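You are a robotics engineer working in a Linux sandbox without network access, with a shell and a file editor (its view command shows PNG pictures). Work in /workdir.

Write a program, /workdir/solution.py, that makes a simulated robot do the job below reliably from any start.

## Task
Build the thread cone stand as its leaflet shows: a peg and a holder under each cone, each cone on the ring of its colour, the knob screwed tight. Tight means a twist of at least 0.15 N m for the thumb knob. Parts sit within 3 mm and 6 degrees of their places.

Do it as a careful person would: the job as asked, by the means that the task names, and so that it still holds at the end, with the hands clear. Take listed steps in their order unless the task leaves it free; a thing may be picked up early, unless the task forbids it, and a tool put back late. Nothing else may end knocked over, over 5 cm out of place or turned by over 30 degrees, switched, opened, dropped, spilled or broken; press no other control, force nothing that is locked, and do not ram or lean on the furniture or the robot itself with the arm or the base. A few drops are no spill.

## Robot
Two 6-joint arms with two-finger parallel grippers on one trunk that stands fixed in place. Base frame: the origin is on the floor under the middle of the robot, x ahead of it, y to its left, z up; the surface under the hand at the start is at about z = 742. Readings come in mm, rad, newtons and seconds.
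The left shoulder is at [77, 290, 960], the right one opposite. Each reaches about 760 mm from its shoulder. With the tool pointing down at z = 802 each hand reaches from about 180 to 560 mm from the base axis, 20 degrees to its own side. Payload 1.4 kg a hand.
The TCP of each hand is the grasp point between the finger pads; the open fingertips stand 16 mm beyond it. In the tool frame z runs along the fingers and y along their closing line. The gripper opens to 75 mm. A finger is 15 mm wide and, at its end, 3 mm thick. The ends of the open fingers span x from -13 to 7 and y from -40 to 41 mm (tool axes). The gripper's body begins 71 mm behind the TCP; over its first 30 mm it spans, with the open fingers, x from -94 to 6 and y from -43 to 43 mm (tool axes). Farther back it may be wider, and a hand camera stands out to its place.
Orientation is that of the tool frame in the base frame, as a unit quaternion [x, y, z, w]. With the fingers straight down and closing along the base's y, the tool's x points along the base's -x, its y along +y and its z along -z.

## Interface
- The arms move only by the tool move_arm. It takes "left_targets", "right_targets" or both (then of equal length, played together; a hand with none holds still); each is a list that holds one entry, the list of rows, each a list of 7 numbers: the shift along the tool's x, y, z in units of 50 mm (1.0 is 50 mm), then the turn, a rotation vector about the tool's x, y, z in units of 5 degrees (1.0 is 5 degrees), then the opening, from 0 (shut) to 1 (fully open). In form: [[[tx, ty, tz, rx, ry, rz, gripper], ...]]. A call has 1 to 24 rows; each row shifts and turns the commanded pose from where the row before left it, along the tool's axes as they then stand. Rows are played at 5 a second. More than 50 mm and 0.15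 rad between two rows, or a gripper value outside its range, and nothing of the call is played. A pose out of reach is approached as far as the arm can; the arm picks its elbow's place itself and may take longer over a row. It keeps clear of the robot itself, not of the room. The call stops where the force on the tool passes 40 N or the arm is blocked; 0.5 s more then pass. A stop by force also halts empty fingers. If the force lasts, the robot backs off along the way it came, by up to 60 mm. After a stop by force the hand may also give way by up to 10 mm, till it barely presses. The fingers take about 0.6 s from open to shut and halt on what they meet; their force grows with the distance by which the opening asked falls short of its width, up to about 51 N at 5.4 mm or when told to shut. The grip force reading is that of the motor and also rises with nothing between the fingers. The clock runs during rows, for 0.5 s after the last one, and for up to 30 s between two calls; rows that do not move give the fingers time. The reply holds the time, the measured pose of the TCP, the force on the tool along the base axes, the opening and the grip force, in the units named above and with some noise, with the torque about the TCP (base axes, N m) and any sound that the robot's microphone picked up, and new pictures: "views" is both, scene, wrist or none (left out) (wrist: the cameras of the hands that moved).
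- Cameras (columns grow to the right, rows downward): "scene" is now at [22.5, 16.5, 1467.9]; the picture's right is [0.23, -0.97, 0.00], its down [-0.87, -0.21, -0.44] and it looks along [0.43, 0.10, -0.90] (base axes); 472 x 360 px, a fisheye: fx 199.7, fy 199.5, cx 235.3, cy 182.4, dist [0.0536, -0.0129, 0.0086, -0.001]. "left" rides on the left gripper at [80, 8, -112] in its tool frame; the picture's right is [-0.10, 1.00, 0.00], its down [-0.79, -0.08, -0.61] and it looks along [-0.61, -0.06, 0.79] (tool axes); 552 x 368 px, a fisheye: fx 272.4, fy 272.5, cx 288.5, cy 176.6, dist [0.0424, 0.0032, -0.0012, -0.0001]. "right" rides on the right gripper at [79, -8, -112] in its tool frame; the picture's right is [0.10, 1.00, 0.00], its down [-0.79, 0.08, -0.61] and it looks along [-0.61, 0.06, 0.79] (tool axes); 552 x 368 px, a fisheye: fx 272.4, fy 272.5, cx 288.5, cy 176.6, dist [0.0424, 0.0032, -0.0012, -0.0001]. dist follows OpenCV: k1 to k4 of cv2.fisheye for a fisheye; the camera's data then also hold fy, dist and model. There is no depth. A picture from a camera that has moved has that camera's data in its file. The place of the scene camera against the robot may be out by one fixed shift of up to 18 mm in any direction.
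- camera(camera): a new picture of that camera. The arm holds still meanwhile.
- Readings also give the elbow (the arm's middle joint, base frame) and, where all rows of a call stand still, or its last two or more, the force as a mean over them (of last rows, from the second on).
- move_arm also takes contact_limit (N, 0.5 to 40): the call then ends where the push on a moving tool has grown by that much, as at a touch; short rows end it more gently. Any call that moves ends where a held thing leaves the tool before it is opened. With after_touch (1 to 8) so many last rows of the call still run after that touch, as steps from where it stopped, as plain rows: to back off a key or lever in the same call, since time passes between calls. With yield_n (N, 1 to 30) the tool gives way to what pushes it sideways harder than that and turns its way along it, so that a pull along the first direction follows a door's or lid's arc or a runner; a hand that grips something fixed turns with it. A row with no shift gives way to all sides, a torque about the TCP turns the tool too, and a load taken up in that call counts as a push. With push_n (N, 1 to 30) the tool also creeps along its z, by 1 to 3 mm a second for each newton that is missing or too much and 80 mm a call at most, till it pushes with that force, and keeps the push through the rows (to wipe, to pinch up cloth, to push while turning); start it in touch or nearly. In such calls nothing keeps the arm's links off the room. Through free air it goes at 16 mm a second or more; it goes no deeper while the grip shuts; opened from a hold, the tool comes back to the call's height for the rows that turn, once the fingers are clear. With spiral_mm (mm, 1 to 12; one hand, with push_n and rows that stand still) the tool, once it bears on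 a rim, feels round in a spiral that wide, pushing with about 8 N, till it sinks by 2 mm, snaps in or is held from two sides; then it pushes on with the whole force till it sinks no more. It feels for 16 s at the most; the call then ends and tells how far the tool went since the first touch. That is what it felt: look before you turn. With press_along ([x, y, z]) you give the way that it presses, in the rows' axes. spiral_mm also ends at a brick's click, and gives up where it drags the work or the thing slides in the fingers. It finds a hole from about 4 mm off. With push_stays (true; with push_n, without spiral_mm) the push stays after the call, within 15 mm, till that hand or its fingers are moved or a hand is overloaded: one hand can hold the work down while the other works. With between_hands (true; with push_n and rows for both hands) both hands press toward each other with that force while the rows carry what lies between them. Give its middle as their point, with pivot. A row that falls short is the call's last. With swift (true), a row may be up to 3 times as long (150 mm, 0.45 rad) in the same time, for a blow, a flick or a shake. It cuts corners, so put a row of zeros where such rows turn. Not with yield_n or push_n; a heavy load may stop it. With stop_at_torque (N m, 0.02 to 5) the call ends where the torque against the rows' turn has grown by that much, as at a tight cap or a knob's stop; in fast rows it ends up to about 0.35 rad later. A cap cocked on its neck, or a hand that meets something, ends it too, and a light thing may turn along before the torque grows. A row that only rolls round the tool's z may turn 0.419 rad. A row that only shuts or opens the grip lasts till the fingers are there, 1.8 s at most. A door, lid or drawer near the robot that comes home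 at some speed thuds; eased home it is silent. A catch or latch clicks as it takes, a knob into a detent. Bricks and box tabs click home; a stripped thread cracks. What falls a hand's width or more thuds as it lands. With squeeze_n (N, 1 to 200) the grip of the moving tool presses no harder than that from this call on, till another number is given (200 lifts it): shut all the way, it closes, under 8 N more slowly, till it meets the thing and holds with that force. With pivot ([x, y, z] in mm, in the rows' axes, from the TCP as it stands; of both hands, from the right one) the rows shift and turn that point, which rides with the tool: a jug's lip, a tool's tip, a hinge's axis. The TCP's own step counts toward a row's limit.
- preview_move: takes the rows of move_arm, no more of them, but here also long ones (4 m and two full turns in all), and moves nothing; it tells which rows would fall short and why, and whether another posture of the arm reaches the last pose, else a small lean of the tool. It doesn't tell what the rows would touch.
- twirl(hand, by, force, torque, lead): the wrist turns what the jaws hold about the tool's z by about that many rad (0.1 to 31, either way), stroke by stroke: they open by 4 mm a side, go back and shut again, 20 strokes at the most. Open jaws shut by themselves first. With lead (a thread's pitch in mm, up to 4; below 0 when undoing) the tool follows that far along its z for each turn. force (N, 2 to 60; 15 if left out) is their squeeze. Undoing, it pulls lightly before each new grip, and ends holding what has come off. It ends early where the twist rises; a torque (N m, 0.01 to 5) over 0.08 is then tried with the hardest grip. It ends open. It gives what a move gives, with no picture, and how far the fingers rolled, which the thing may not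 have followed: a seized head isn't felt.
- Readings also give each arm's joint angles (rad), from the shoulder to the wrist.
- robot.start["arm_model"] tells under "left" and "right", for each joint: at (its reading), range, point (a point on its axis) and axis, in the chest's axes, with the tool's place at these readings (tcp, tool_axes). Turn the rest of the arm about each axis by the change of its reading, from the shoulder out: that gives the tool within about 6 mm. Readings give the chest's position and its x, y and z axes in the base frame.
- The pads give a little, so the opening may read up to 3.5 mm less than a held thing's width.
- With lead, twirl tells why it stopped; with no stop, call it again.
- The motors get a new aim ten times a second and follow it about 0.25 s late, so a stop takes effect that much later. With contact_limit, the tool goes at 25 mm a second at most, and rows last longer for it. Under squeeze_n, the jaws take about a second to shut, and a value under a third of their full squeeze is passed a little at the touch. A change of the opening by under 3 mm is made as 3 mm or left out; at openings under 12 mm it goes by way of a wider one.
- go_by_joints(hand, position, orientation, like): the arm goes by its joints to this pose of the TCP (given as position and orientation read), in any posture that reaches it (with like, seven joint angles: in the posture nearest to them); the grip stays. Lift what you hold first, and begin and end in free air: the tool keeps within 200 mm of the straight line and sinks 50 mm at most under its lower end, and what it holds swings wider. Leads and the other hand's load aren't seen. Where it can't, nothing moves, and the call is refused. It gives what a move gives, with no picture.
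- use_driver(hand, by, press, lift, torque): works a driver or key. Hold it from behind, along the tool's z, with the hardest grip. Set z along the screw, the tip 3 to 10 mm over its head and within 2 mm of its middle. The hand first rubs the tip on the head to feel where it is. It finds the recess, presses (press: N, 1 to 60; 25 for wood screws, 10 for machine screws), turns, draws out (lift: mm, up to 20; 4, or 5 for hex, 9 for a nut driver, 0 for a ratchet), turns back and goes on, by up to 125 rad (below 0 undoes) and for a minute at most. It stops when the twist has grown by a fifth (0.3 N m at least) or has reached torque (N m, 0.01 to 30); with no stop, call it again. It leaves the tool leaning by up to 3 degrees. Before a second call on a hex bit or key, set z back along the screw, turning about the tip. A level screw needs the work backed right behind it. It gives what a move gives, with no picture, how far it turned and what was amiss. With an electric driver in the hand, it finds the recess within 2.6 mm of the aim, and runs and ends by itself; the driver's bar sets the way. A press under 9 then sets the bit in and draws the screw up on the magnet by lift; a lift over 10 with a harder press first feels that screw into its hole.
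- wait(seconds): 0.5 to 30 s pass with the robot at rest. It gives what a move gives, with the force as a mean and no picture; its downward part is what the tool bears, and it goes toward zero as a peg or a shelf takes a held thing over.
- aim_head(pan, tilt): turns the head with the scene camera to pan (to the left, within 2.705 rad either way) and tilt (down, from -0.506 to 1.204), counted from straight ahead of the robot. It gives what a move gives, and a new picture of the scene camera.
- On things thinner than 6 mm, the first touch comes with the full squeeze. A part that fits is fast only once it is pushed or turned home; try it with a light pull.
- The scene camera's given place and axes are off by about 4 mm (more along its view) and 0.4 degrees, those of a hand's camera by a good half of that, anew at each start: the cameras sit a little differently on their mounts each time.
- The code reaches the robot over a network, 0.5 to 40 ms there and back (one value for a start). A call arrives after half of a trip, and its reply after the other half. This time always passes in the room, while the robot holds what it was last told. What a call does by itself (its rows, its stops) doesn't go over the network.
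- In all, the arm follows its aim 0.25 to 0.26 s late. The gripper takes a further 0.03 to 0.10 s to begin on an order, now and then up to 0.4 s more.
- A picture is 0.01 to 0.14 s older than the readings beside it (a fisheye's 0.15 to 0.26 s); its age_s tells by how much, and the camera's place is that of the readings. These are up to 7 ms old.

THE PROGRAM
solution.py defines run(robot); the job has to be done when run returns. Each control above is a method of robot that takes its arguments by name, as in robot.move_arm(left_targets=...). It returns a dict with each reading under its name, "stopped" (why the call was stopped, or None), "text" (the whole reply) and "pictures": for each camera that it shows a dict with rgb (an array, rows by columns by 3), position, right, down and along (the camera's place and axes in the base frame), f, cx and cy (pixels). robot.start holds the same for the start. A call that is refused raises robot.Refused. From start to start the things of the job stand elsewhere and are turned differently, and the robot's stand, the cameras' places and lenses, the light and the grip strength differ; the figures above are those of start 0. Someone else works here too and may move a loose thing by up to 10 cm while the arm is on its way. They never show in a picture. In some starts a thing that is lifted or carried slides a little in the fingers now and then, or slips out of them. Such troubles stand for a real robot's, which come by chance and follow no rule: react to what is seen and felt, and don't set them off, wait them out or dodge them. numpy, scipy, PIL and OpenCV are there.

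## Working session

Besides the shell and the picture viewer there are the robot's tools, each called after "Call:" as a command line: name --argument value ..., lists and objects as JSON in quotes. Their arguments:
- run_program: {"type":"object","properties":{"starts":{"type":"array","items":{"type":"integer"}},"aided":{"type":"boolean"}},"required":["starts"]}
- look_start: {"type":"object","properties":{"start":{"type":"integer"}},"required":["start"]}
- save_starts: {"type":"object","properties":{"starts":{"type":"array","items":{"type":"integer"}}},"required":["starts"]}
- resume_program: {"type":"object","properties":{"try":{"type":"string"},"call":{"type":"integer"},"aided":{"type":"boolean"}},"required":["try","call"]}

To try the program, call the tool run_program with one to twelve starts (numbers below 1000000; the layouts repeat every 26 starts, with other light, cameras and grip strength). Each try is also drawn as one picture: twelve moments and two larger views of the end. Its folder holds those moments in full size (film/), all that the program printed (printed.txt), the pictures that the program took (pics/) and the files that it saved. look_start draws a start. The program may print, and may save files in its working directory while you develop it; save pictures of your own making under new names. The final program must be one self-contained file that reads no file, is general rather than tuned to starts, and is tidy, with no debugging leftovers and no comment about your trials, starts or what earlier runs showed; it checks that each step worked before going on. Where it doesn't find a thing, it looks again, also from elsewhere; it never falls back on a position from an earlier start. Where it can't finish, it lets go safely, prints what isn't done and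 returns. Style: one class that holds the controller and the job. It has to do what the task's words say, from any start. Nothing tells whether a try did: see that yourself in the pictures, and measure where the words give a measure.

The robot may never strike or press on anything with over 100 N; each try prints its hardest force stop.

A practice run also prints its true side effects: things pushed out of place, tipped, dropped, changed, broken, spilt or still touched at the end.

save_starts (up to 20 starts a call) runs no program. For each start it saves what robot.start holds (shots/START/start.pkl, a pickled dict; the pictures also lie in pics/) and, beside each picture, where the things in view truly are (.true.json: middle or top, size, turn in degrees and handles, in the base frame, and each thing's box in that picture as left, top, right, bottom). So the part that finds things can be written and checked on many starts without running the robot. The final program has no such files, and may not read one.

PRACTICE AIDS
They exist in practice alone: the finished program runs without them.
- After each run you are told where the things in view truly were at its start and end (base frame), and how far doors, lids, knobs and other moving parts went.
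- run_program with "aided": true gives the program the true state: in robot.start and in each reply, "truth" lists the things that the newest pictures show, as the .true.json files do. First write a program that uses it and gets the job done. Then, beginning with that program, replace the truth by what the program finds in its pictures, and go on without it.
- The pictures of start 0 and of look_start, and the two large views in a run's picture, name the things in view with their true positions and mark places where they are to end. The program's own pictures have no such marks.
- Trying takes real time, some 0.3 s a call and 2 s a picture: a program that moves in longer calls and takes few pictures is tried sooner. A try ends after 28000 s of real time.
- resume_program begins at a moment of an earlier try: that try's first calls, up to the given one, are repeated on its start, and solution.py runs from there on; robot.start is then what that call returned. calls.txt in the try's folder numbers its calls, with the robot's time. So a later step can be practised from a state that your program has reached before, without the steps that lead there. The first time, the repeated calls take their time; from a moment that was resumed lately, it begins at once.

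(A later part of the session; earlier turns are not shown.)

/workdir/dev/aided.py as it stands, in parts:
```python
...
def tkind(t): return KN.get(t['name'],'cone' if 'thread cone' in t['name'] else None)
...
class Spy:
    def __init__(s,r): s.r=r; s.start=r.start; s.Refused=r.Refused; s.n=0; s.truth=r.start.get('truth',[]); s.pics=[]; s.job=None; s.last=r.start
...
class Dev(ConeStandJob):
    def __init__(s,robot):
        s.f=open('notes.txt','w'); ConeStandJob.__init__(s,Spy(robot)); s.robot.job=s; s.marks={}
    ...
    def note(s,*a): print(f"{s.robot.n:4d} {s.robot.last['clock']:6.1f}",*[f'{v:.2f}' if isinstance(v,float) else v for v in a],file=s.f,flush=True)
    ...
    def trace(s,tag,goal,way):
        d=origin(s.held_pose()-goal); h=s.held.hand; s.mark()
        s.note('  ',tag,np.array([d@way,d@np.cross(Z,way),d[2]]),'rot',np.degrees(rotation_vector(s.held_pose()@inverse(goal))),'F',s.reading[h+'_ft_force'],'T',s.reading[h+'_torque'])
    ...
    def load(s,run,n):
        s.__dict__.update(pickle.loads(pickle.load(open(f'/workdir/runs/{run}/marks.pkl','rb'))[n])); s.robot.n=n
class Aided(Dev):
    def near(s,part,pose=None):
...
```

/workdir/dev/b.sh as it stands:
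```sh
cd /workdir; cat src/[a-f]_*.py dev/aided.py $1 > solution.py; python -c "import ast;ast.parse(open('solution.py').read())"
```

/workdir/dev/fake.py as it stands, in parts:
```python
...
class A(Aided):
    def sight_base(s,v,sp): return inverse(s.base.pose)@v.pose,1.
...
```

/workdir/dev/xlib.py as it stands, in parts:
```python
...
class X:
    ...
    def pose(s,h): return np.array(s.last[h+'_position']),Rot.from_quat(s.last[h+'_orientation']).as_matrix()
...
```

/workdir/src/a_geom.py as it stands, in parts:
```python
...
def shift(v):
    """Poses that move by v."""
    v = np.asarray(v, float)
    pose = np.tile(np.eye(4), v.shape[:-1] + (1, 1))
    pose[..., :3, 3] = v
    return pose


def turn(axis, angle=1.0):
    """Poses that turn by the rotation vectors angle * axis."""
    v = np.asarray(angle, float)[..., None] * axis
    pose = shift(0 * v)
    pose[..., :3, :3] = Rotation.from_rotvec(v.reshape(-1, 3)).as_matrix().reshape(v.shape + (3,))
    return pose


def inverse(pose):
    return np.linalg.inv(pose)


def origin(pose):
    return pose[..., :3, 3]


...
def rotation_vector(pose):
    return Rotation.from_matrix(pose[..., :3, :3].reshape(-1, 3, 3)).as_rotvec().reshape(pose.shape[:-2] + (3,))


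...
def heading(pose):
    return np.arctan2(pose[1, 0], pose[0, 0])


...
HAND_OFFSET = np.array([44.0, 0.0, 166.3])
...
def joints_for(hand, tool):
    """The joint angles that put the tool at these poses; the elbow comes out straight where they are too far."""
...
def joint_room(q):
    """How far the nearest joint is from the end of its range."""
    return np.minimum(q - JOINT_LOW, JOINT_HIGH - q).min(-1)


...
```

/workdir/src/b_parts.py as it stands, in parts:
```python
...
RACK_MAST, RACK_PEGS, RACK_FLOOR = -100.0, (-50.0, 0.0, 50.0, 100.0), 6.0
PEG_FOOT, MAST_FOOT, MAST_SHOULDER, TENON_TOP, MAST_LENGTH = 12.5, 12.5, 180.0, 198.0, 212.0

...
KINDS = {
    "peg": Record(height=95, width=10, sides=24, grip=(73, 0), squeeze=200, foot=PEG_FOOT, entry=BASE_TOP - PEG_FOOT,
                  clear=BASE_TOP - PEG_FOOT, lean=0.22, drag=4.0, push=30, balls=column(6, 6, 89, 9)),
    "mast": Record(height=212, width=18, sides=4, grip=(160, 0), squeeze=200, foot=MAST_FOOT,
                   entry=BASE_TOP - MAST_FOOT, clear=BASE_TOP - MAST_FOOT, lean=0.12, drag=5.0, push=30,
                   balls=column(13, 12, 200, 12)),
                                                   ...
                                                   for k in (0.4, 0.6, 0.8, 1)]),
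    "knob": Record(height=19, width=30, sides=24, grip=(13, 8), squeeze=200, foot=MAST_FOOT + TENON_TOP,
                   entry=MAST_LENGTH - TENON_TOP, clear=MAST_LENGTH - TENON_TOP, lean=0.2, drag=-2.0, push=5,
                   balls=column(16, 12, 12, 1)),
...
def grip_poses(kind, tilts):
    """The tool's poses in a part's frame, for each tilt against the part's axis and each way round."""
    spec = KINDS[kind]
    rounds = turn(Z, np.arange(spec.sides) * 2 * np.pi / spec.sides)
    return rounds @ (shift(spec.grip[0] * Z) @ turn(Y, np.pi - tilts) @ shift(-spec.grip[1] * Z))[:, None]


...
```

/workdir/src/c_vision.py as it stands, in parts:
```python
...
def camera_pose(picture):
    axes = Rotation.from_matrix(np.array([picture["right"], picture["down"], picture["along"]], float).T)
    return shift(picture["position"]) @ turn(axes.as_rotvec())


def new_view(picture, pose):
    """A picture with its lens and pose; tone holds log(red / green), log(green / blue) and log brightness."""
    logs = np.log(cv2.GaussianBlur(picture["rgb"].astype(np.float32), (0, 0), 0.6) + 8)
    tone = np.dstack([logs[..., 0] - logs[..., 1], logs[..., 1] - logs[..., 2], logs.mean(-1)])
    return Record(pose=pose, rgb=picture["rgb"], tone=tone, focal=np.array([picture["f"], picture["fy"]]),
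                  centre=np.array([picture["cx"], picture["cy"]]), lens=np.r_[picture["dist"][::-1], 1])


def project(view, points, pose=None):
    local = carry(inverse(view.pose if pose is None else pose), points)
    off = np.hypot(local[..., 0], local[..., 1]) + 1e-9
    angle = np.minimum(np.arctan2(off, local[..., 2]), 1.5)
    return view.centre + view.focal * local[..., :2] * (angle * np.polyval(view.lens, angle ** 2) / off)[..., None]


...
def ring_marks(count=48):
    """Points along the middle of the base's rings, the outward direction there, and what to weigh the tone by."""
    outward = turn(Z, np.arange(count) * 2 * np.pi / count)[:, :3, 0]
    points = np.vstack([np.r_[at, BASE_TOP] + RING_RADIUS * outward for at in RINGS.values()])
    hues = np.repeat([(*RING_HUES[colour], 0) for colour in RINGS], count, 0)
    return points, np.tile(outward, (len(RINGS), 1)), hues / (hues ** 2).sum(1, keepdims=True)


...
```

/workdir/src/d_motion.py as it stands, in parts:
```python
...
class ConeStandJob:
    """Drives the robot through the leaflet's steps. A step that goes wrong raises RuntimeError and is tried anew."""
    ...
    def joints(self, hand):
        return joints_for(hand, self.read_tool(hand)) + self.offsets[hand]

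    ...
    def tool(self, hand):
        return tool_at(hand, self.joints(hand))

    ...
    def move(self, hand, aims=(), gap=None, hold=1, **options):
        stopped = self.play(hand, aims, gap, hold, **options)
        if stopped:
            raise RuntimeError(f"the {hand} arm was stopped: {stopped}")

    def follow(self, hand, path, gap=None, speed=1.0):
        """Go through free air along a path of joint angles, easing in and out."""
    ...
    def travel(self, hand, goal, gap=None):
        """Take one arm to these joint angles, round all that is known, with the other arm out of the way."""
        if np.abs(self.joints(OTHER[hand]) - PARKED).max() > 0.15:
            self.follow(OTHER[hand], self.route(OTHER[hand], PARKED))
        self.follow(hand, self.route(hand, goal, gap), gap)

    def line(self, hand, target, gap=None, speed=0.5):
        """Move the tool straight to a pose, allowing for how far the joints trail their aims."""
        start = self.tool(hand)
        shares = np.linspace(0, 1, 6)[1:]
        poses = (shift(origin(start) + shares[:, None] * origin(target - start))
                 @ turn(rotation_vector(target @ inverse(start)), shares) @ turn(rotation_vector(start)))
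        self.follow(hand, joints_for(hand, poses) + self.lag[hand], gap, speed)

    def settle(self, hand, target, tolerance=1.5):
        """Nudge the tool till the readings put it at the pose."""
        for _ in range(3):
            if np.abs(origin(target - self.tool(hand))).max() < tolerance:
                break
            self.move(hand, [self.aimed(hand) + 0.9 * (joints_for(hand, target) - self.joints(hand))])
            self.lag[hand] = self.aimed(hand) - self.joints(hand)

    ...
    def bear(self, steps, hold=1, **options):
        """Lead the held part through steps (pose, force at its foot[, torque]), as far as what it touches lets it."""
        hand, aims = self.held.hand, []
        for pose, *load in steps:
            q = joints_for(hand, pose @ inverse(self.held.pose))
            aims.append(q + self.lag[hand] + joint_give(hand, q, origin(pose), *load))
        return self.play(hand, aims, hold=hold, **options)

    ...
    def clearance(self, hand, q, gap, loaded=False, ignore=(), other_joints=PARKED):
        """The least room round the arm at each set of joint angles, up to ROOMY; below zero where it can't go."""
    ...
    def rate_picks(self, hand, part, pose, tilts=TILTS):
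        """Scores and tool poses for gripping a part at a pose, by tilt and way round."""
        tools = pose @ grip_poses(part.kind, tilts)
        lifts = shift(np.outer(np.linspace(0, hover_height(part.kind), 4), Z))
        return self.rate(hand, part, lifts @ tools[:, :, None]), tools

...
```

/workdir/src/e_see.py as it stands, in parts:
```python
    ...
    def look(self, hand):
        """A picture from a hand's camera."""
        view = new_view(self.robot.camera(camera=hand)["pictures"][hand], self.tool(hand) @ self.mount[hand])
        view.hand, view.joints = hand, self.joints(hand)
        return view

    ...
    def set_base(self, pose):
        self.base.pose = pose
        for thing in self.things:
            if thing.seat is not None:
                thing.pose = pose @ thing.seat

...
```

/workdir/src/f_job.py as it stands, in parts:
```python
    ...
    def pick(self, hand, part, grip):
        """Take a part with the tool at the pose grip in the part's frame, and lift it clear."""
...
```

```bash
cd /workdir && cat > dev/L.py <<'E'
import sys,os,time,pickle,glob
os.environ.setdefault('OMP_NUM_THREADS','1')
_src=''.join(open(f).read() for f in sorted(glob.glob('/workdir/src/[a-f]_*.py')))+open('/workdir/dev/aided.py').read()
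open('/tmp/_all.py','w').write(_src); exec(compile(_src,'/tmp/_all.py','exec'))
def pics(run): return pickle.load(open(f'/workdir/runs/{run}/pics.pkl','rb'))
def jobat(p):
    j=ConeStandJob.__new__(ConeStandJob); j.__dict__.update(pickle.loads(p['state'])); j.reading=p['reading']; j.note=lambda *a:print(*a); return j
def save(name,ims,cols=3,sc=1.0):
    ims=[cv2.resize(np.ascontiguousarray(i),None,fx=sc,fy=sc,interpolation=cv2.INTER_CUBIC if sc>=1 else cv2.INTER_AREA) for i in ims]
    h=max(i.shape[0] for i in ims); w=max(i.shape[1] for i in ims); M=np.zeros(((len(ims)+cols-1)//cols*h,cols*w,3),np.uint8)
    for k,i in enumerate(ims): M[k//cols*h:k//cols*h+i.shape[0],k%cols*w:k%cols*w+i.shape[1]]=i
    cv2.imwrite(f'/workdir/v/{name}.png',M[...,::-1])
E
cat > /tmp/a.py <<'E'
exec(open('/workdir/dev/L.py').read())
for run in ('016_start0','016_start3'):
  P=pics(run); ims=[]
  for p in P[1:15]:
    j=jobat(p); h=p['cam']; v=new_view(p['pic'],j.tool(h)@j.mount[h]); cam,sh=j.sight_base(v,6)
    seen=j.base.pose@cam; e=inverse(j.tool(h))@seen@inverse(j.mount[h])
    print(p['n'],h,round(sh,2),np.degrees(j.joints(h)),'dq',np.degrees(joints_for(h,seen@inverse(j.mount[h]))-j.joints(h)),'e',origin(e),np.degrees(rotation_vector(e)))
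    im=v.rgb.copy()
    for x,y in project(v,ring_marks()[0][::2],cam): cv2.circle(im,(int(x),int(y)),1,(255,255,255),-1)
    ims.append(im)
  save(run,ims,5,0.6)
E
python /tmp/a.py; grep -E "calibrated|drift" runs/016_start3/notes.txt
```

```text
6 left 0.64 [  18.7   49.1   75.4   77.6   51.5 -101.8] dq [-0.7  4.8 -8.9  8.3  1.2 -0.3] e [ 3.1  1.4 -9.6] [ 3.1  0.3 -2.9]
8 left 0.7 [ 21.1   8.5 142.2   0.2  55.5 -67.7] dq [-1.3  3.2 -4.3  6.3  0.1 -1.3] e [10.9  1.1  0.7] [ 3.1  2.  -2.6]
10 left 0.31 [ 38.9   9.8 167.4 -54.8  92.6 -12.1] dq [-3.8  1.6 -2.8  5.5 -2.5 -2.2] e [14.4 12.2  6.6] [0.4 4.4 0.1]
12 left 0.79 [35.  38.6 85.3 55.7 90.3  4.7] dq [-1.3  3.5 -5.9  6.2  1.2 -1.1] e [-0.5 12.8 -2.7] [-1.5  3.8 -0.1]
14 left 0.83 [ 34.    8.6 134.9   9.8  97.9  58.3] dq [-2.3  2.5 -2.7  3.9  0.1 -2.1] e [-8.1 13.1  6.3] [-3.9  1.3  0.6]
16 left 0.79 [ 40.7  51.1  66.3  81.6 110.2  92.6] dq [-1.4  3.4 -6.2  6.3  1.9 -0.7] e [-15.9   3.7   1. ] [-3.7 -1.6  0.7]
18 left 0.65 [ 55.5  22.1 121.   33.3 133.7 106.6] dq [-2.4  1.1 -1.1  2.1  1.3 -3. ] e [-14.    5.9  12.1] [-2.7 -2.2  2.7]
22 right 0.77 [  57.6   49.9   65.    64.8   89.9 -107. ] dq [-3.5  3.6 -5.9  7.7 -1.1 -2.5] e [20.2 18.8  4. ] [-4.7 -2.8  1. ]
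24 right 0.65 [ 37.   69.   36.5  80.3  46.6 -78.7] dq [-0.9  3.6 -5.7  8.2 -0.9 -0.9] e [ 8.3 14.2 -1.5] [-3.9 -0.3  3.9]
26 right 0.21 [ 26.1  33.8 102.4  29.   36.7 -71.5] dq [-2.3  4.2 -6.   9.2 -1.6 -2.4] e [12.1 -1.2 -8. ] [-2.7 -0.4  5. ]
28 right 0.31 [ 40.8  26.3 130.7 -27.4  62.4 -21. ] dq [-3.4  2.9 -3.6  6.9 -2.8 -1.6] e [ 21.6 -13.6  -1.8] [-1.9  3.8  3.3]
30 right 0.88 [52.3 40.3 82.3 37.1 92.4  6.8] dq [-3.1  2.4 -3.3  6.3 -1.9 -2. ] e [ 12.9 -22.5   2.3] [-0.4  5.6  0.8]
32 right 0.81 [ 53.9  31.4 101.9  24.2 106.   76.9] dq [-3.1  2.5 -2.8  5.3 -2.1 -2.2] e [-12.2 -18.5  11. ] [ 5.   2.3 -0.6]
34 right 0.76 [ 55.1  58.3  48.8  76.1 109.  100.6] dq [-2.7  4.2 -7.2  7.5 -1.1 -1.8] e [-19.   -8.    9.6] [ 5.3  0.5 -0.7]
6 left 0.73 [ 57.3  69.8  40.8  25.7  98.  -13.2] dq [-0.9  1.2 -0.9  1.5 -0.6  1.8] e [12.   3.8  5.4] [ 0.4  1.7 -2.2]
8 left 0.74 [ 65.2  45.1  68.5  28.1 113.2   4.5] dq [-0.9  0.8 -0.1  1.2 -0.6  1.8] e [9.6 3.9 6.4] [-0.1  2.  -1.7]
10 left 0.47 [56.3 58.7 71.5 -5.1 99.3  6.5] dq [-0.6  1.1 -0.8  1.6 -0.6  1.7] e [10.5  4.9  4.2] [-0.2  1.9 -1.8]
12 left 0.36 [ 62.2  32.3 109.9 -17.1 109.5  26.5] dq [-0.8  0.7 -0.2  1.4 -0.7  1.9] e [7.3 7.1 3.5] [-0.9  1.8 -1.7]
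14 left 0.79 [53.6 67.3 46.2 22.4 96.4 28.5] dq [-0.5  1.5 -1.6  2.2 -0.4  1.8] e [6.9 7.2 4.8] [-0.9  1.8 -2. ]
16 left 0.76 [ 62.4  41.1  75.   25.  111.8  47.1] dq [-0.7  0.8 -0.3  1.3 -0.6  2. ] e [4.1 7.7 6. ] [-1.4  1.4 -1.9]
18 left 0.74 [ 68.   54.   49.7  46.1 123.6  66.4] dq [-0.8  1.1 -0.8  1.5 -0.8  1.9] e [2.2 6.7 8.3] [-1.6  1.1 -1.5]
23 right 0.85 [   8.4   17.8  124.7   18.5   82.8 -110. ] dq [-2.2  1.  -1.5  2.6 -2.2 -3.2] e [6.7 4.9 1.4] [-1.2 -2.1 -0.8]
25 right 0.42 [-15.5  23.9 135.4 -10.7  39.5 -65.3] dq [-1.2  1.8 -1.8  3.4 -2.6 -3.3] e [4.2 1.5 0.1] [-2.  -1.3 -0. ]
27 right 0.84 [  2.   31.1  99.6  38.3  73.  -56.7] dq [-1.5  0.5 -0.6  2.3 -2.1 -2.7] e [ 7.   1.1 -1.8] [-2.3 -0.8 -0.6]
29 right 0.78 [ 5.2 49.4 68.3 61.8 89.8  4.9] dq [-0.6  0.  -0.3  1.4 -1.9 -1.6] e [ 4.4 -0.4 -2.1] [-1.8  1.3 -1. ]
31 right 0.79 [  7.8  14.6 136.5 -10.4  95.    6. ] dq [-0.8  0.6  0.3  0.5 -2.3 -1.9] e [ 8.4 -0.6  1.5] [-1.7  1.6 -1.4]
33 right 0.81 [ 19.9  25.  116.8  18.5 125.3  58.3] dq [-0.4  0.9 -0.4  0.4 -1.7 -2. ] e [ 5.9 -1.8  3.2] [-0.   1.9 -2.2]
35 right 0.84 [ 10.2  39.7  84.6  59.3 109.5 100.7] dq [-0.3  1.8 -2.8  2.  -1.5 -1.3] e [3.3 1.7 0.1] [ 1.3  1.3 -1.3]
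  35   63.5 calibrated 13 [-0.2  0.   0.6  1.2 -0.7  1.7  0.2 -2.9 -0.6  0.1  0.  -0.  -1.  -0.4  0.7  1.1 -1.6 -1.3  2.3 -3.2 -4.2 -0.2  0.3  0.1  3.1 -7.3  0.3 -0.7] rms 0.67 base [ 465.2 -259.5  733.3]
  35   63.5 drift [-7.8 -1.5  0.3] -0.74
```

View /workdir/v/016_start0.png

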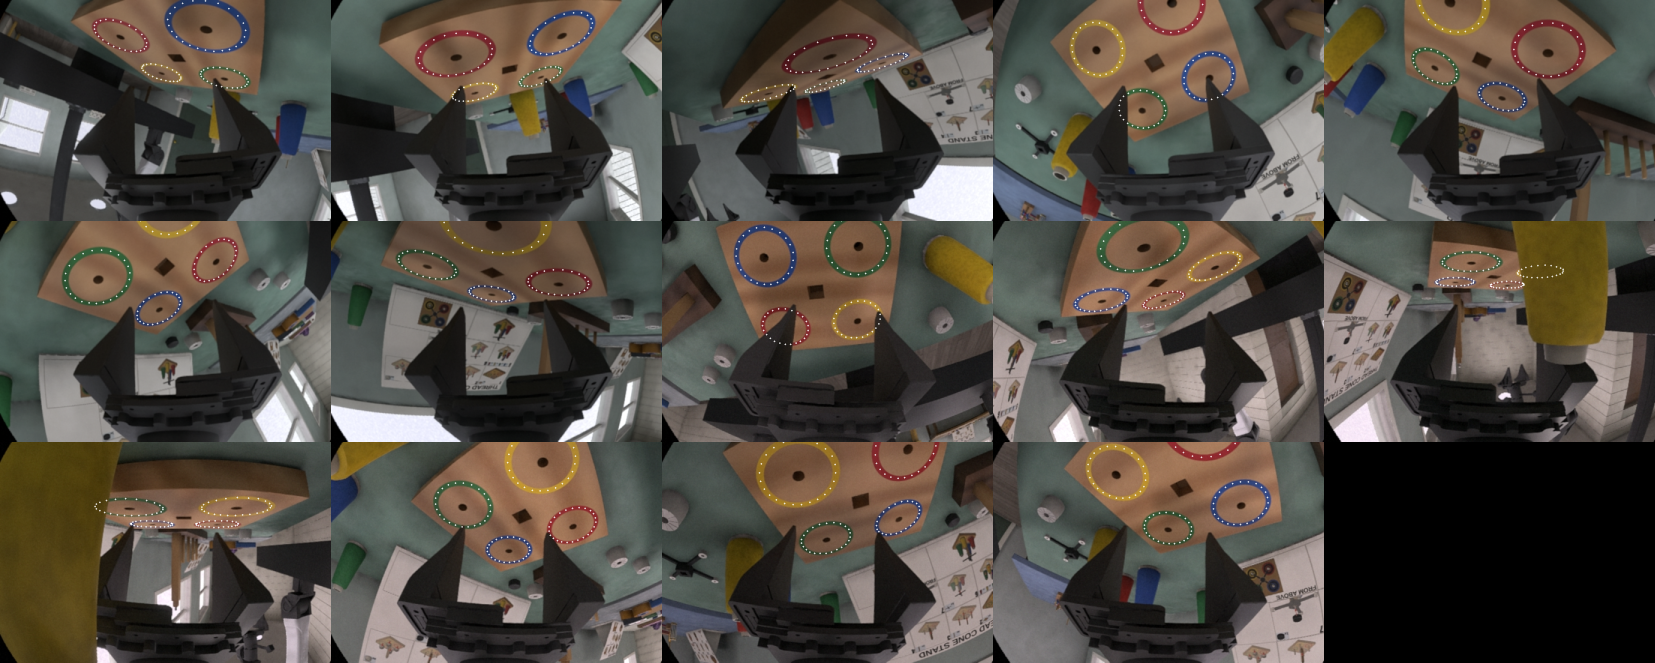

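```bash
cd /workdir && cat > /tmp/a.py <<'E'
exec(open('/workdir/dev/L.py').read())
for run in ('016_start0','016_start3','016_start11'):
  P=pics(run); print(run)
  for p in P[1:15]:
    j=jobat(p); h=p['cam']; v=new_view(p['pic'],j.tool(h)@j.mount[h]); cam,sh=j.sight_base(v,6)
    T=j.base.pose@cam@inverse(j.mount[h]); R=j.tool(h); r=p['reading']
    print(h[0],round(sh,2),np.degrees(j.joints(h)).round(),'tcp',origin(T-R),'swivel',origin((T-R)@shift(-HAND_OFFSET)),'rot',np.degrees(rotation_vector(T@inverse(R))),'qread',np.abs(np.degrees(j.joints(h)-r[h+'_joint angles'])).max().round(2),'cam',np.abs(origin(camera_pose(p['pic'])-v.pose)).max().round(1))
E
python /tmp/a.py
```

```text
016_start0Traceback (most recent call last):
  File "/tmp/a.py", line 7, in <module>
    print(h[0],round(sh,2),np.degrees(j.joints(h)).round(),'tcp',origin(T-R),'swivel',origin((T-R)@shift(-HAND_OFFSET)),'rot',np.degrees(rotation_vector(T@inverse(R))),'qread',np.abs(np.degrees(j.joints(h)-r[h+'_joint angles'])).max().round(2),'cam',np.abs(origin(camera_pose(p['pic'])-v.pose)).max().round(1))
                                                                                                                                                                                                  ~~~~~~~~~~~^~~~~~~~~~~~~~~~~~~~~
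ValueError: operands could not be broadcast together with shapes (6,) (7,) 
```

```bash
cd /workdir && sed -i "s/r\[h+'_joint angles'\]/np.delete(r[h+'_joint angles'],2)/" /tmp/a.py && python /tmp/a.py; cat dev/t2.py | head -40
```

```text
016_start0
l 0.64 [  19.   49.   75.   78.   52. -102.] tcp [6.4 6.4 4.6] swivel [15.6  0.7  1.7] rot [2.2 3.6 0.1] qread 0.14 cam 0.4
l 0.7 [ 21.   9. 142.   0.  56. -68.] tcp [ 3.4  7.5 -7.2] swivel [13.4  1.8 -2.2] rot [2.1 4.  0.4] qread 0.07 cam 0.4
l 0.31 [ 39.  10. 167. -55.  93. -12.] tcp [  8.6  12.6 -12.9] swivel [15.6  5.2 -4.4] rot [2.9 3.3 0.5] qread 0.09 cam 0.4
l 0.79 [35. 39. 85. 56. 90.  5.] tcp [ 6.8 10.8  2.8] swivel [14.2  1.8 -0.5] rot [3.2 2.5 0.1] qread 0.08 cam 0.4
l 0.83 [ 34.   9. 135.  10.  98.  58.] tcp [ 4.6 14.4 -7. ] swivel [12.5  5.6 -3.3] rot [3.  2.8 0.4] qread 0.04 cam 0.4
l 0.79 [ 41.  51.  66.  82. 110.  93.] tcp [ 7.8 13.3  5.7] swivel [13.1  3.3  1.3] rot [3.6 1.8 0.1] qread 0.07 cam 0.4
l 0.65 [ 55.  22. 121.  33. 134. 107.] tcp [ 8.4 17.4 -1.3] swivel [11.9  6.2 -2.1] rot [4.2 1.3 0.3] qread 0.1 cam 0.2
r 0.77 [  58.   50.   65.   65.   90. -107.] tcp [ 14.5 -23.5  -4.2] swivel [ 26.4 -11.9  -2.7] rot [-3.7  4.  -1. ] qread 0.09 cam 0.7
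r 0.65 [ 37.  69.  37.  80.  47. -79.] tcp [ -9.6 -13.4  -1. ] swivel [ 2.8 -7.5 -5.4] rot [-2.5  5.  -0.3] qread 0.09 cam 0.4
r 0.21 [ 26.  34. 102.  29.  37. -72.] tcp [  4.7 -12.7  -5.3] swivel [ 16.3 -10.6  -6.6] rot [-1.1  5.6 -0.6] qread 0.05 cam 0.3
r 0.31 [ 41.  26. 131. -27.  62. -21.] tcp [  9.6 -16.8 -16.8] swivel [ 20.  -10.3  -9.9] rot [-2.7  4.7 -0.3] qread 0.12 cam 0.6
r 0.88 [52. 40. 82. 37. 92.  7.] tcp [  7.9 -23.9  -6.7] swivel [ 21.  -13.4  -5.9] rot [-3.5  4.4 -0.6] qread 0.1 cam 0.4
r 0.81 [ 54.  31. 102.  24. 106.  77.] tcp [  8.1 -20.4 -11.5] swivel [20.1 -9.9 -6.8] rot [-3.6  4.3 -0.4] qread 0.06 cam 0.6
r 0.76 [ 55.  58.  49.  76. 109. 101.] tcp [  9.3 -20.5  -2.8] swivel [ 21.6 -10.6  -3.3] rot [-3.3  4.  -1.1] qread 0.16 cam 0.8
016_start3
l 0.73 [ 57.  70.  41.  26.  98. -13.] tcp [  3.5   7.9 -10.7] swivel [ 7.7  4.9 -7.7] rot [0.3 2.2 1.8] qread 0.35 cam 0.6
l 0.74 [ 65.  45.  69.  28. 113.   5.] tcp [ 2.8  6.7 -9.8] swivel [ 6.8  3.1 -7. ] rot [0.4 1.9 1.8] qread 0.12 cam 0.3
l 0.47 [56. 59. 71. -5. 99.  7.] tcp [  1.7   5.2 -11.1] swivel [ 5.4  2.8 -7.5] rot [0.4 2.3 1.2] qread 0.11 cam 0.4
l 0.36 [ 62.  32. 110. -17. 110.  26.] tcp [ 1.9  5.3 -9.2] swivel [ 5.1  2.7 -5.6] rot [0.3 2.2 1.3] qread 0.05 cam 0.2
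l 0.79 [54. 67. 46. 22. 96. 28.] tcp [ 0.7  5.1 -9.8] swivel [ 4.7  2.5 -7.2] rot [0.5 2.3 1.5] qread 0.27 cam 0.2
l 0.76 [ 62.  41.  75.  25. 112.  47.] tcp [ 2.2  5.2 -9. ] swivel [ 5.6  2.5 -6.5] rot [0.3 2.  1.8] qread 0.09 cam 0.3
l 0.74 [ 68.  54.  50.  46. 124.  66.] tcp [ 3.7  4.5 -9.2] swivel [ 6.8  1.7 -6.9] rot [0.1 1.6 1.8] qread 0.17 cam 0.1
r 0.85 [   8.   18.  125.   19.   83. -110.] tcp [-0.3 -7.9 -3. ] swivel [  4.5 -12.   -0.7] rot [0.8 1.8 1.5] qread 0.11 cam 0.3
r 0.42 [-15.  24. 135. -11.  39. -65.] tcp [-1.8 -1.5 -3.8] swivel [ 2.  -7.2 -5.3] rot [1.4 0.4 1.9] qread 0.26 cam 0.4
r 0.84 [  2.  31. 100.  38.  73. -57.] tcp [-4.5 -5.7 -0.7] swivel [ -0.2 -10.7  -1.1] rot [1.6 1.3 1.3] qread 0.13 cam 0.4
r 0.78 [ 5. 49. 68. 62. 90.  5.] tcp [-4.4 -0.4  2.1] swivel [-0.7 -4.9  1. ] rot [1.8 1.3 1. ] qread 0.12 cam 0.4
r 0.79 [  8.  15. 136. -10.  95.   6.] tcp [-5.5 -0.6 -6.6] swivel [-1.1 -4.4 -4.6] rot [0.4 1.6 2.2] qread 0.15 cam 0.5
r 0.81 [ 20.  25. 117.  19. 125.  58.] tcp [-3.   0.5 -6.2] swivel [ 1.9 -1.9 -3.9] rot [0.3 2.3 1.7] qread 0.07 cam 0.3
r 0.84 [ 10.  40.  85.  59. 109. 101.] tcp [ 1.7  3.1 -1.2] swivel [ 6.6 -0.8 -1. ] rot [1.3 1.7 0.8] qread 0.11 cam 0.7
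016_start11
l 0.85 [ 51.  37.  89.  54.  90. -98.] tcp [-0.2  3.3 -1.7] swivel [ 1.7 -1.3 -2. ] rot [1.1 0.3 2.3] qread 0.08 cam 0.4
l 0.52 [ 24.  25. 129.  -3.  42. -53.] tcp [ 0.2  1.2 -0.9] swivel [ 3.5 -0.2  0.2] rot [0.6 2.4 1.2] qread 0.13 cam 0.5
l 0.57 [ 44.  15. 153. -43.  89.  -1.] tcp [ 2.9  4.3 -2.3] swivel [ 4.8  3.8 -0.9] rot [-0.5  1.6  1.3] qread 0.12 cam 0.4
l 0.83 [45. 51. 64. 65. 90. -1.] tcp [ 2.8  2.7 -2. ] swivel [ 4.1  2.  -2.3] rot [0.7 0.  2.2] qread 0.09 cam 0.6
l 0.81 [ 32.  31. 104.  31.  77.  48.] tcp [ 1.6  4.  -2.8] swivel [ 1.1  3.2 -2.4] rot [0.7 0.7 2.1] qread 0.07 cam 0.5
l 0.83 [ 52.  59.  52.  81. 115.  73.] tcp [ 4.2  4.3 -1.7] swivel [ 2.   4.3 -1.6] rot [ 0.  -1.4  1.8] qread 0.13 cam 0.4
l 0.84 [ 52.  24. 113.  31. 115. 106.] tcp [ 1.8  6.5 -1.8] swivel [-0.3  4.5 -2.3] rot [ 0.1 -0.6  1.9] qread 0.09 cam 0.5
r 0.39 [  16.   47.   78.   73.   38. -113.] tcp [ 2.7 -2.7 -3.3] swivel [ 0.7 -1.  -1.3] rot [-0.3 -1.5  0.9] qread 0.06 cam 0.3
r 0.76 [  52.   35.   92.   53.   90. -113.] tcp [ 3.2 -1.9 -0.9] swivel [ 1.4 -1.  -1.5] rot [-0.5 -0.6  0.8] qread 0.17 cam 0.5
r 0.83 [ 44.  20. 120.  15.  77. -69.] tcp [ 0.5 -2.3 -1.7] swivel [-1.7 -0.3 -1.8] rot [-1. -1.  1.] qread 0.1 cam 0.3
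r 0.82 [ 56.  28. 107.  24. 108.  -4.] tcp [-0.7 -2.5 -1.6] swivel [-3.3 -0.2 -2.7] rot [-1.2 -0.8  1. ] qread 0.08 cam 0.3
r 0.84 [46. 53. 60. 67. 90.  0.] tcp [-1.7 -0.1 -1.7] swivel [-5.   2.7 -1.7] rot [-0.7 -0.9  1.3] qread 0.09 cam 0.3
r 0.49 [ 45.  16. 152. -43.  90.   0.] tcp [-0.8 -3.  -3.5] swivel [-2.2  0.4 -2.3] rot [-1.7 -0.8  0.4] qread 0.08 cam 0.5
r 0.85 [ 66.  26. 102.  45. 129.  78.] tcp [-1.1  0.8 -2.7] swivel [-3.4  3.1 -4.1] rot [-1.3 -0.7  1. ] qread 0.12 cam 0.5
exec(open('/workdir/dev/vis.py').read())
out=pickle.load(open('/workdir/dev/cal.pkl','rb'))
J=[0,1,3,4,5,6]
def levers(h,q):
    s=SG[h]; th=q[1]+q[3]+q[4]
    al=s*(q[5]-np.pi/2)
    t5=np.sin(th)*(74+90*np.cos(al))*0.9/100   # wrist pitch
    t4=(252*np.sin(q[1]+q[3]-0.24)*(0.9+0.8)+100*t5)/400
    t2=(264*np.sin(q[1])*(0.9+1.3+0.9)+400*t4)/800
    t6=-s*np.sin(al)*np.cos(th)
    return np.array([0,t2,0,t4,t5,t6,0])
for run,B in (('006_start11',[361,4,766]),('006_start13',[379,25,775])):
  B=np.array(B,float)
  for mode in (0,1,2,3):
    def res(x,show=False):
        r=[]; Z=rz(x[3]/100)
        for k,h in enumerate(('right','left')):
            y=x[4+k*30:4+k*30+30]; D=out[(run,h)]
            cp=np.mean([d[2].T@(d[3]-d[1]) for d in D],0); cR=Rot.from_matrix([d[2].T@d[4] for d in D]).mean().as_matrix()
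            qprev=D[0][0]
            for q,p,R,_,_,fp,fR,n,cmd in D:
                dq=np.zeros(7); dq[J]=y[:6]; lv=levers(h,q)
                if mode>=1: dq[J]+=y[12:18]*lv[J]
                if mode>=2: dq[J]+=y[18:24]*np.tanh(lv[J]*10)
                if mode>=3: dq[J]+=y[24:30]*np.sign(q-qprev)[J]
                qprev=q
                a,A=fk(h,q+np.radians(dq)); a=a+p-fk(h,q)[0]
                Cp=a+A@(cp+y[6:9]); CR=A@cR@Rot.from_rotvec(np.radians(y[9:12])).as_matrix()
                mp=B+x[:3]+Z@(fp-B); mR=Z@fR
                tl=cR.T@(np.array([0,0,40])-cp)
                r+=[*(Cp+CR@tl-mp-mR@tl),*(np.degrees(Rot.from_matrix(CR@mR.T).as_rotvec())*2)]
        r=np.array(r)
        if show: return r.reshape(-1,6)
        pr=np.tile(np.r_[[.1]*6,[.2]*3,[2]*3,[.1]*18],2)
        return np.r_[r,x[4:]*pr,x[:4]*0.5]
    o=least_squares(res,np.zeros(64),loss='soft_l1',f_scale=0.5); r=res(o.x,True)
    print(run,mode,'rms',r.std(0)*[1,1,1,.5,.5,.5],'base',o.x[:4])
    for k in (0,1): y=o.x[4+30*k:34+30*k]; print('   off',y[:6],'cam',y[6:12],'flex',y[12:18],'play',y[18:24],'dir',y[24:])
```

```bash
cd /workdir && cat > /tmp/a.py <<'E'
exec(open('/workdir/dev/L.py').read())
P=pics('016_start11'); print([(p['n'],p['cam'][0]) for p in P])
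save('a',[p['pic']['rgb'] for p in P if p['n'] in (57,161,179,188,212,304,352,358,371,376,380,382)],3,1.1)
E
python /tmp/a.py
```

```text
[(3, 's'), (6, 'l'), (8, 'l'), (10, 'l'), (12, 'l'), (14, 'l'), (16, 'l'), (18, 'l'), (22, 'r'), (24, 'r'), (26, 'r'), (28, 'r'), (30, 'r'), (32, 'r'), (34, 'r'), (37, 'l'), (42, 'l'), (50, 'l'), (55, 'l'), (57, 'l'), (73, 'l'), (75, 'l'), (80, 'l'), (82, 'l'), (98, 'l'), (100, 'l'), (105, 'l'), (107, 'l'), (123, 'l'), (125, 'l'), (132, 'l'), (134, 'l'), (150, 'l'), (152, 'l'), (159, 'l'), (161, 'l'), (179, 'l'), (181, 'l'), (186, 'l'), (188, 'l'), (201, 'l'), (205, 'r'), (210, 'r'), (212, 'r'), (226, 'r'), (230, 'l'), (235, 'l'), (237, 'l'), (251, 'l'), (255, 'r'), (260, 'r'), (262, 'r'), (277, 'r'), (279, 'r'), (284, 'r'), (286, 'r'), (295, 'r'), (297, 'r'), (302, 'r'), (304, 'r'), (313, 'r'), (315, 'r'), (320, 'r'), (322, 'r'), (330, 'r'), (332, 'r'), (337, 'r'), (339, 'r'), (348, 'r'), (350, 'r'), (355, 'r'), (358, 'r'), (371, 'r'), (375, 'l'), (380, 'l'), (382, 'l')]
```

View /workdir/v/a.png

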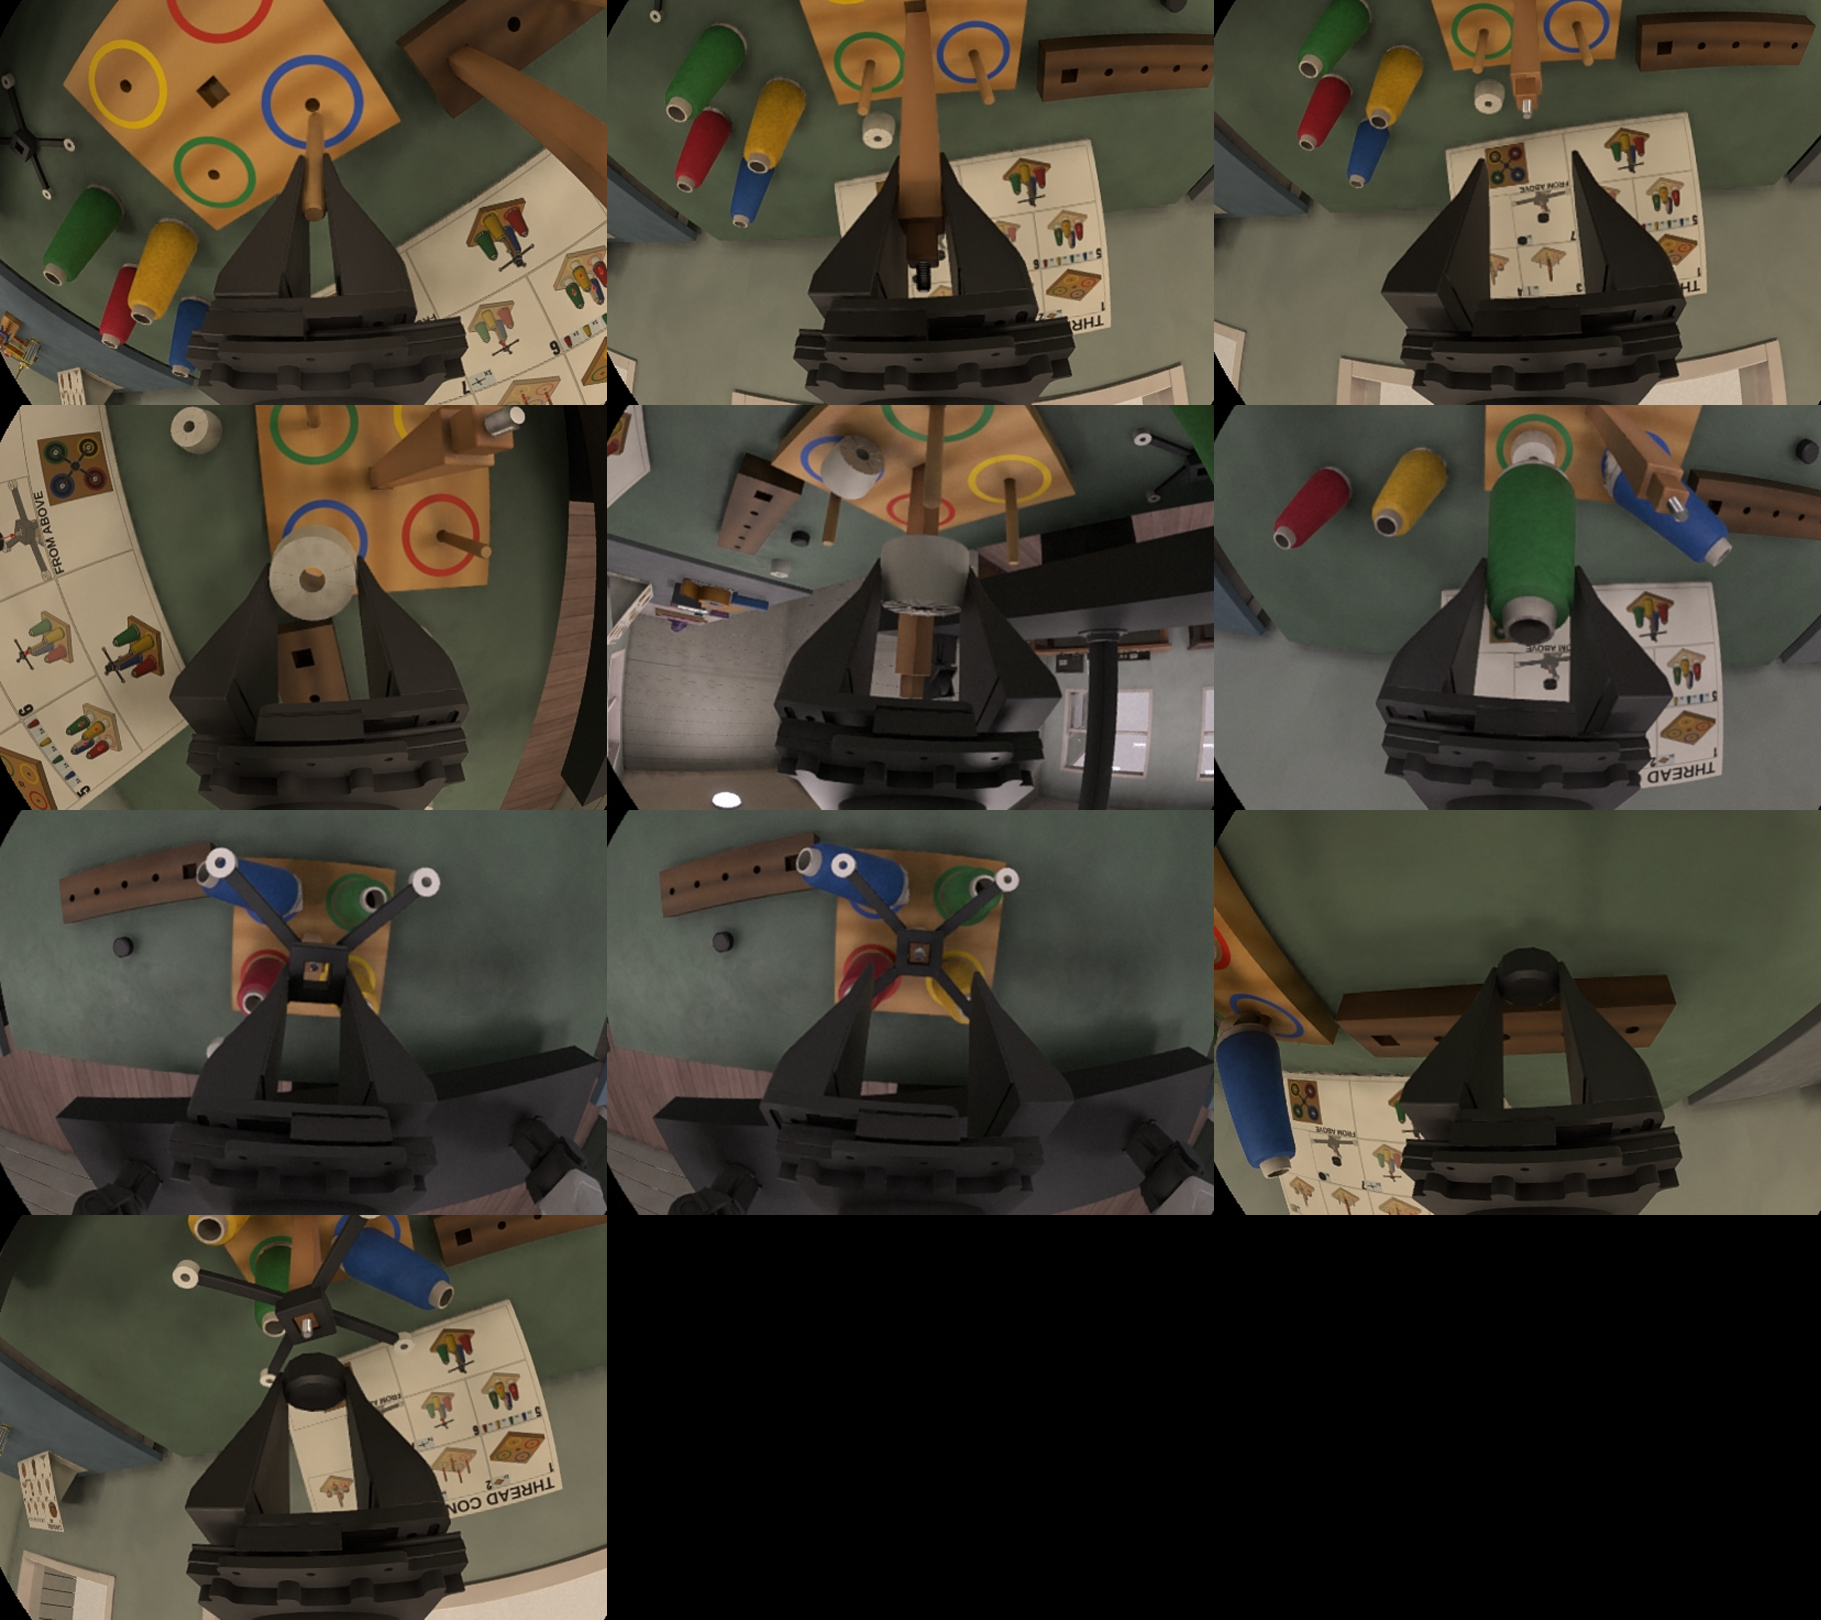

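```bash
cd /workdir && python - <<'E'
p='src/b_parts.py'; s=open(p).read()
s=s.replace("= 12.5, 12.5, 180.0, 198.0, 212.0","= 8.0, 8.0, 185.0, 202.0, 212.0")
s=s.replace("foot=MAST_FOOT + TENON_TOP,\n                   entry=MAST_LENGTH - TENON_TOP, clear=MAST_LENGTH - TENON_TOP,","foot=MAST_FOOT + MAST_SHOULDER + 18,\n                   entry=MAST_LENGTH - MAST_SHOULDER - 18, clear=MAST_LENGTH - MAST_SHOULDER - 18,")
open(p,'w').write(s)
E
cat > dev/m2.py <<'E'
def strokes(job,hand,goal,tilts):
    yaws=np.radians(np.arange(0,-720,-5.))
    best=None
    for tilt in tilts:
        G=grip_poses('knob',np.array([tilt]))[0,0]
        q=joints_for(hand,goal@turn(Z,yaws)@G)
        ok=(job.clearance(hand,q,46,ignore=[t for t in job.things if t.kind in('knob','cross','mast')])>8)&(joint_room(q)>0.08)
        run=0
        for i in range(len(ok)):
            run=run+1 if ok[i] else 0
            if run and (best is None or run>best[0]): best=(run,tilt,yaws[i-run+1],yaws[i],G)
        job.note(hand,np.degrees(tilt),ok[:72].sum()*5)
    return best
def show(job,hand,tag):
    job.look(hand); T={tkind(t):t for t in job.robot.truth}
    job.note('   TRUE',tag,*[(k,T[k]['centre'],T[k]['yaw'],T[k]['tilt']) for k in('knob','cross','base') if k in T],[ (a,b) for a,b in T.get('knob',{}).items() if a not in('name','centre','size','yaw','tilt','foot_top_z','box')])
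def main(job):
    job.load('016_start11',371)
    for t in job.things:
        if t.seat is not None: t.seat[2,3]=KINDS[t.kind].foot
    job.set_base(job.base.pose)
    knob=[t for t in job.things if t.kind=='knob'][0]; goal=job.base.pose@shift(KINDS['knob'].foot*Z); hand='left'
    run,tilt,y0,y1,G=strokes(job,hand,goal,np.radians([0,10,20,30,40])); job.note('best',run*5,np.degrees(tilt))
    sc,tools=job.rate_picks(hand,knob,knob.pose,np.array([tilt])); job.pick(hand,knob,inverse(knob.pose)@tools[0,sc[0].argmax()])
    job.held.pose=job.held.pose@turn(Z,heading(inverse(job.held.pose))-heading(G))
    g=goal@turn(Z,y0); tool=inverse(job.held.pose)
    job.travel(hand,joints_for(hand,shift(30*Z)@g@tool)); job.line(hand,shift(15*Z)@g@tool); job.settle(hand,shift(15*Z)@g@tool,0.7); show(job,hand,'hover'); job.trace('hover',g,X)
    job.bear([(shift(z*Z)@g,-f*Z) for z,f in((12,0),(9,0),(7,0),(6,1),(6,2),(6,3),(6,4))]); job.trace('down',g,X); show(job,hand,'down')
    z=6
    for k in range(7):
        for part in np.array_split(np.linspace(y0,y1,int((y0-y1)/0.12)+2)[1:],2):
            job.bear([(shift(z*Z)@goal@turn(Z,y),-3*Z) for y in part]); job.trace('turn',goal@turn(Z,part[-1]),X); job.note('      T',job.reading[hand+'_torque'],job.reading[hand+'_finger_gap'])
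        show(job,hand,'stroke')
        job.move(hand,[job.joints(hand)],hold=0); job.move(hand,gap=46,hold=2); job.lag[hand]=np.zeros(6)
        job.follow(hand,joints_for(hand,shift(z*Z)@goal@turn(Z,np.linspace(y1,y0,12)[1:])@tool)); job.settle(hand,shift(z*Z)@g@tool,1)
        show(job,hand,'back')
        job.move(hand,gap=0,hold=3,squeeze_n=15); job.trace('grip',g,X)
E
sh dev/b.sh dev/m2.py
```

```text
(no output)
```

Call:
resume_program --try "016_start11" --call 371 --aided true

```text
start 11: the program crashed; ended at 632 s after 0 calls; force stops 0; side effects: none; picture: runs/017_start11/film.png
truly, at the start (base frame, mm): cone stand base middle [361.0, 4.0, 753.0], turned -100.0 degrees; spool peg middle [479.0, 349.0, 793.0], turned -93.0 degrees; cone holder middle [199.0, -25.0, 754.0], turned -135.0 degrees; red thread cone middle [414.0, -310.0, 797.0], turned -95.0 degrees; spool peg middle [477.0, 299.0, 793.0], turned -93.0 degrees; cone holder middle [378.0, 456.0, 754.0], turned 133.0 degrees; yellow thread cone middle [419.0, -182.0, 797.0], turned -81.0 degrees; spool peg middle [475.0, 249.0, 793.0], turned -93.0 degrees; cone holder middle [508.0, -90.0, 754.0], turned -33.0 degrees; green thread cone middle [326.0, -207.0, 797.0], turned -96.0 degrees; spool peg middle [473.0, 199.0, 793.0], turned -93.0 degrees; cone holder middle [253.0, 391.0, 754.0], turned -140.0 degrees; blue thread cone middle [516.0, -307.0, 797.0], turned -15.0 degrees; square mast middle [470.0, 149.0, 852.0], turned -93.0 degrees; thread guide cross middle [205.0, -199.0, 749.0], turned -7.0 degrees; thumb knob middle [388.0, 278.0, 749.0], turned 45.0 degrees
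truly, at the end (base frame, mm): cone stand base middle [361.0, 4.0, 753.0], turned -100.0 degrees; spool peg middle [317.0, 65.0, 795.0], turned -141.0 degrees; cone holder middle [403.0, -57.0, 780.0], turned 51.0 degrees; red thread cone middle [318.0, 63.0, 823.0], turned -9.0 degrees; spool peg middle [403.0, -58.0, 795.0], turned -43.0 degrees; cone holder middle [318.0, 64.0, 780.0], turned 50.0 degrees; yellow thread cone middle [299.0, -37.0, 823.0], turned -55.0 degrees; cone holder middle [300.0, -38.0, 780.0], turned -85.0 degrees; green thread cone middle [402.0, -56.0, 823.0], turned -129.0 degrees; spool peg middle [422.0, 48.0, 795.0], turned -153.0 degrees; cone holder middle [417.0, 25.0, 786.0], turned 80.0 degrees; blue thread cone middle [430.0, 61.0, 838.0], turned 46.0 degrees; square mast middle [361.0, 4.0, 854.0], turned -100.0 degrees; thread guide cross middle [360.0, 4.0, 942.0], turned 170.0 degrees; thumb knob middle [388.0, 278.0, 749.0], turned 45.0 degrees; peg holder middle [474.0, 246.0, 753.0], turned -92.0 degrees
Traceback (most recent call last):
  File "solution.py", line 983, in run
    job=Aided(robot)
  File "solution.py", line 931, in __init__
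    s.f=open('notes.txt','w'); ConeStandJob.__init__(s,Spy(robot)); s.robot.job=s; s.marks={}
                               ~~~~~~~~~~~~~~~~~~~~~^^^^^^^^^^^^^^
  File "solution.py", line 389, in __init__
    self.mount = {hand: inverse(self.read_tool(hand)) @ camera_pose(robot.start["pictures"][hand]) for hand in SIDES}
                                                                    ~~~~~~~~~~~~~~~~~~~~~~~^^^^^^
KeyError: 'left'
```

```bash
cd /workdir && python - <<'E'
p='dev/aided.py'; s=open(p).read()
s=s.replace("s.f=open('notes.txt','w'); ConeStandJob.__init__(s,Spy(robot)); s.robot.job=s; s.marks={}",
"""s.f=open('notes.txt','w'); s.robot=Spy(robot); s.robot.job=s; s.marks={}
        if robot.start.get('clock',1)==0: ConeStandJob.__init__(s,s.robot)""")
s=s.replace("s.robot.n=n\n","s.robot.n=n; s.reading=s.robot.wait(seconds=0.5); s.views=[]\n")
open(p,'w').write(s)
E
sh dev/b.sh dev/m2.py
```

```text
(no output)
```

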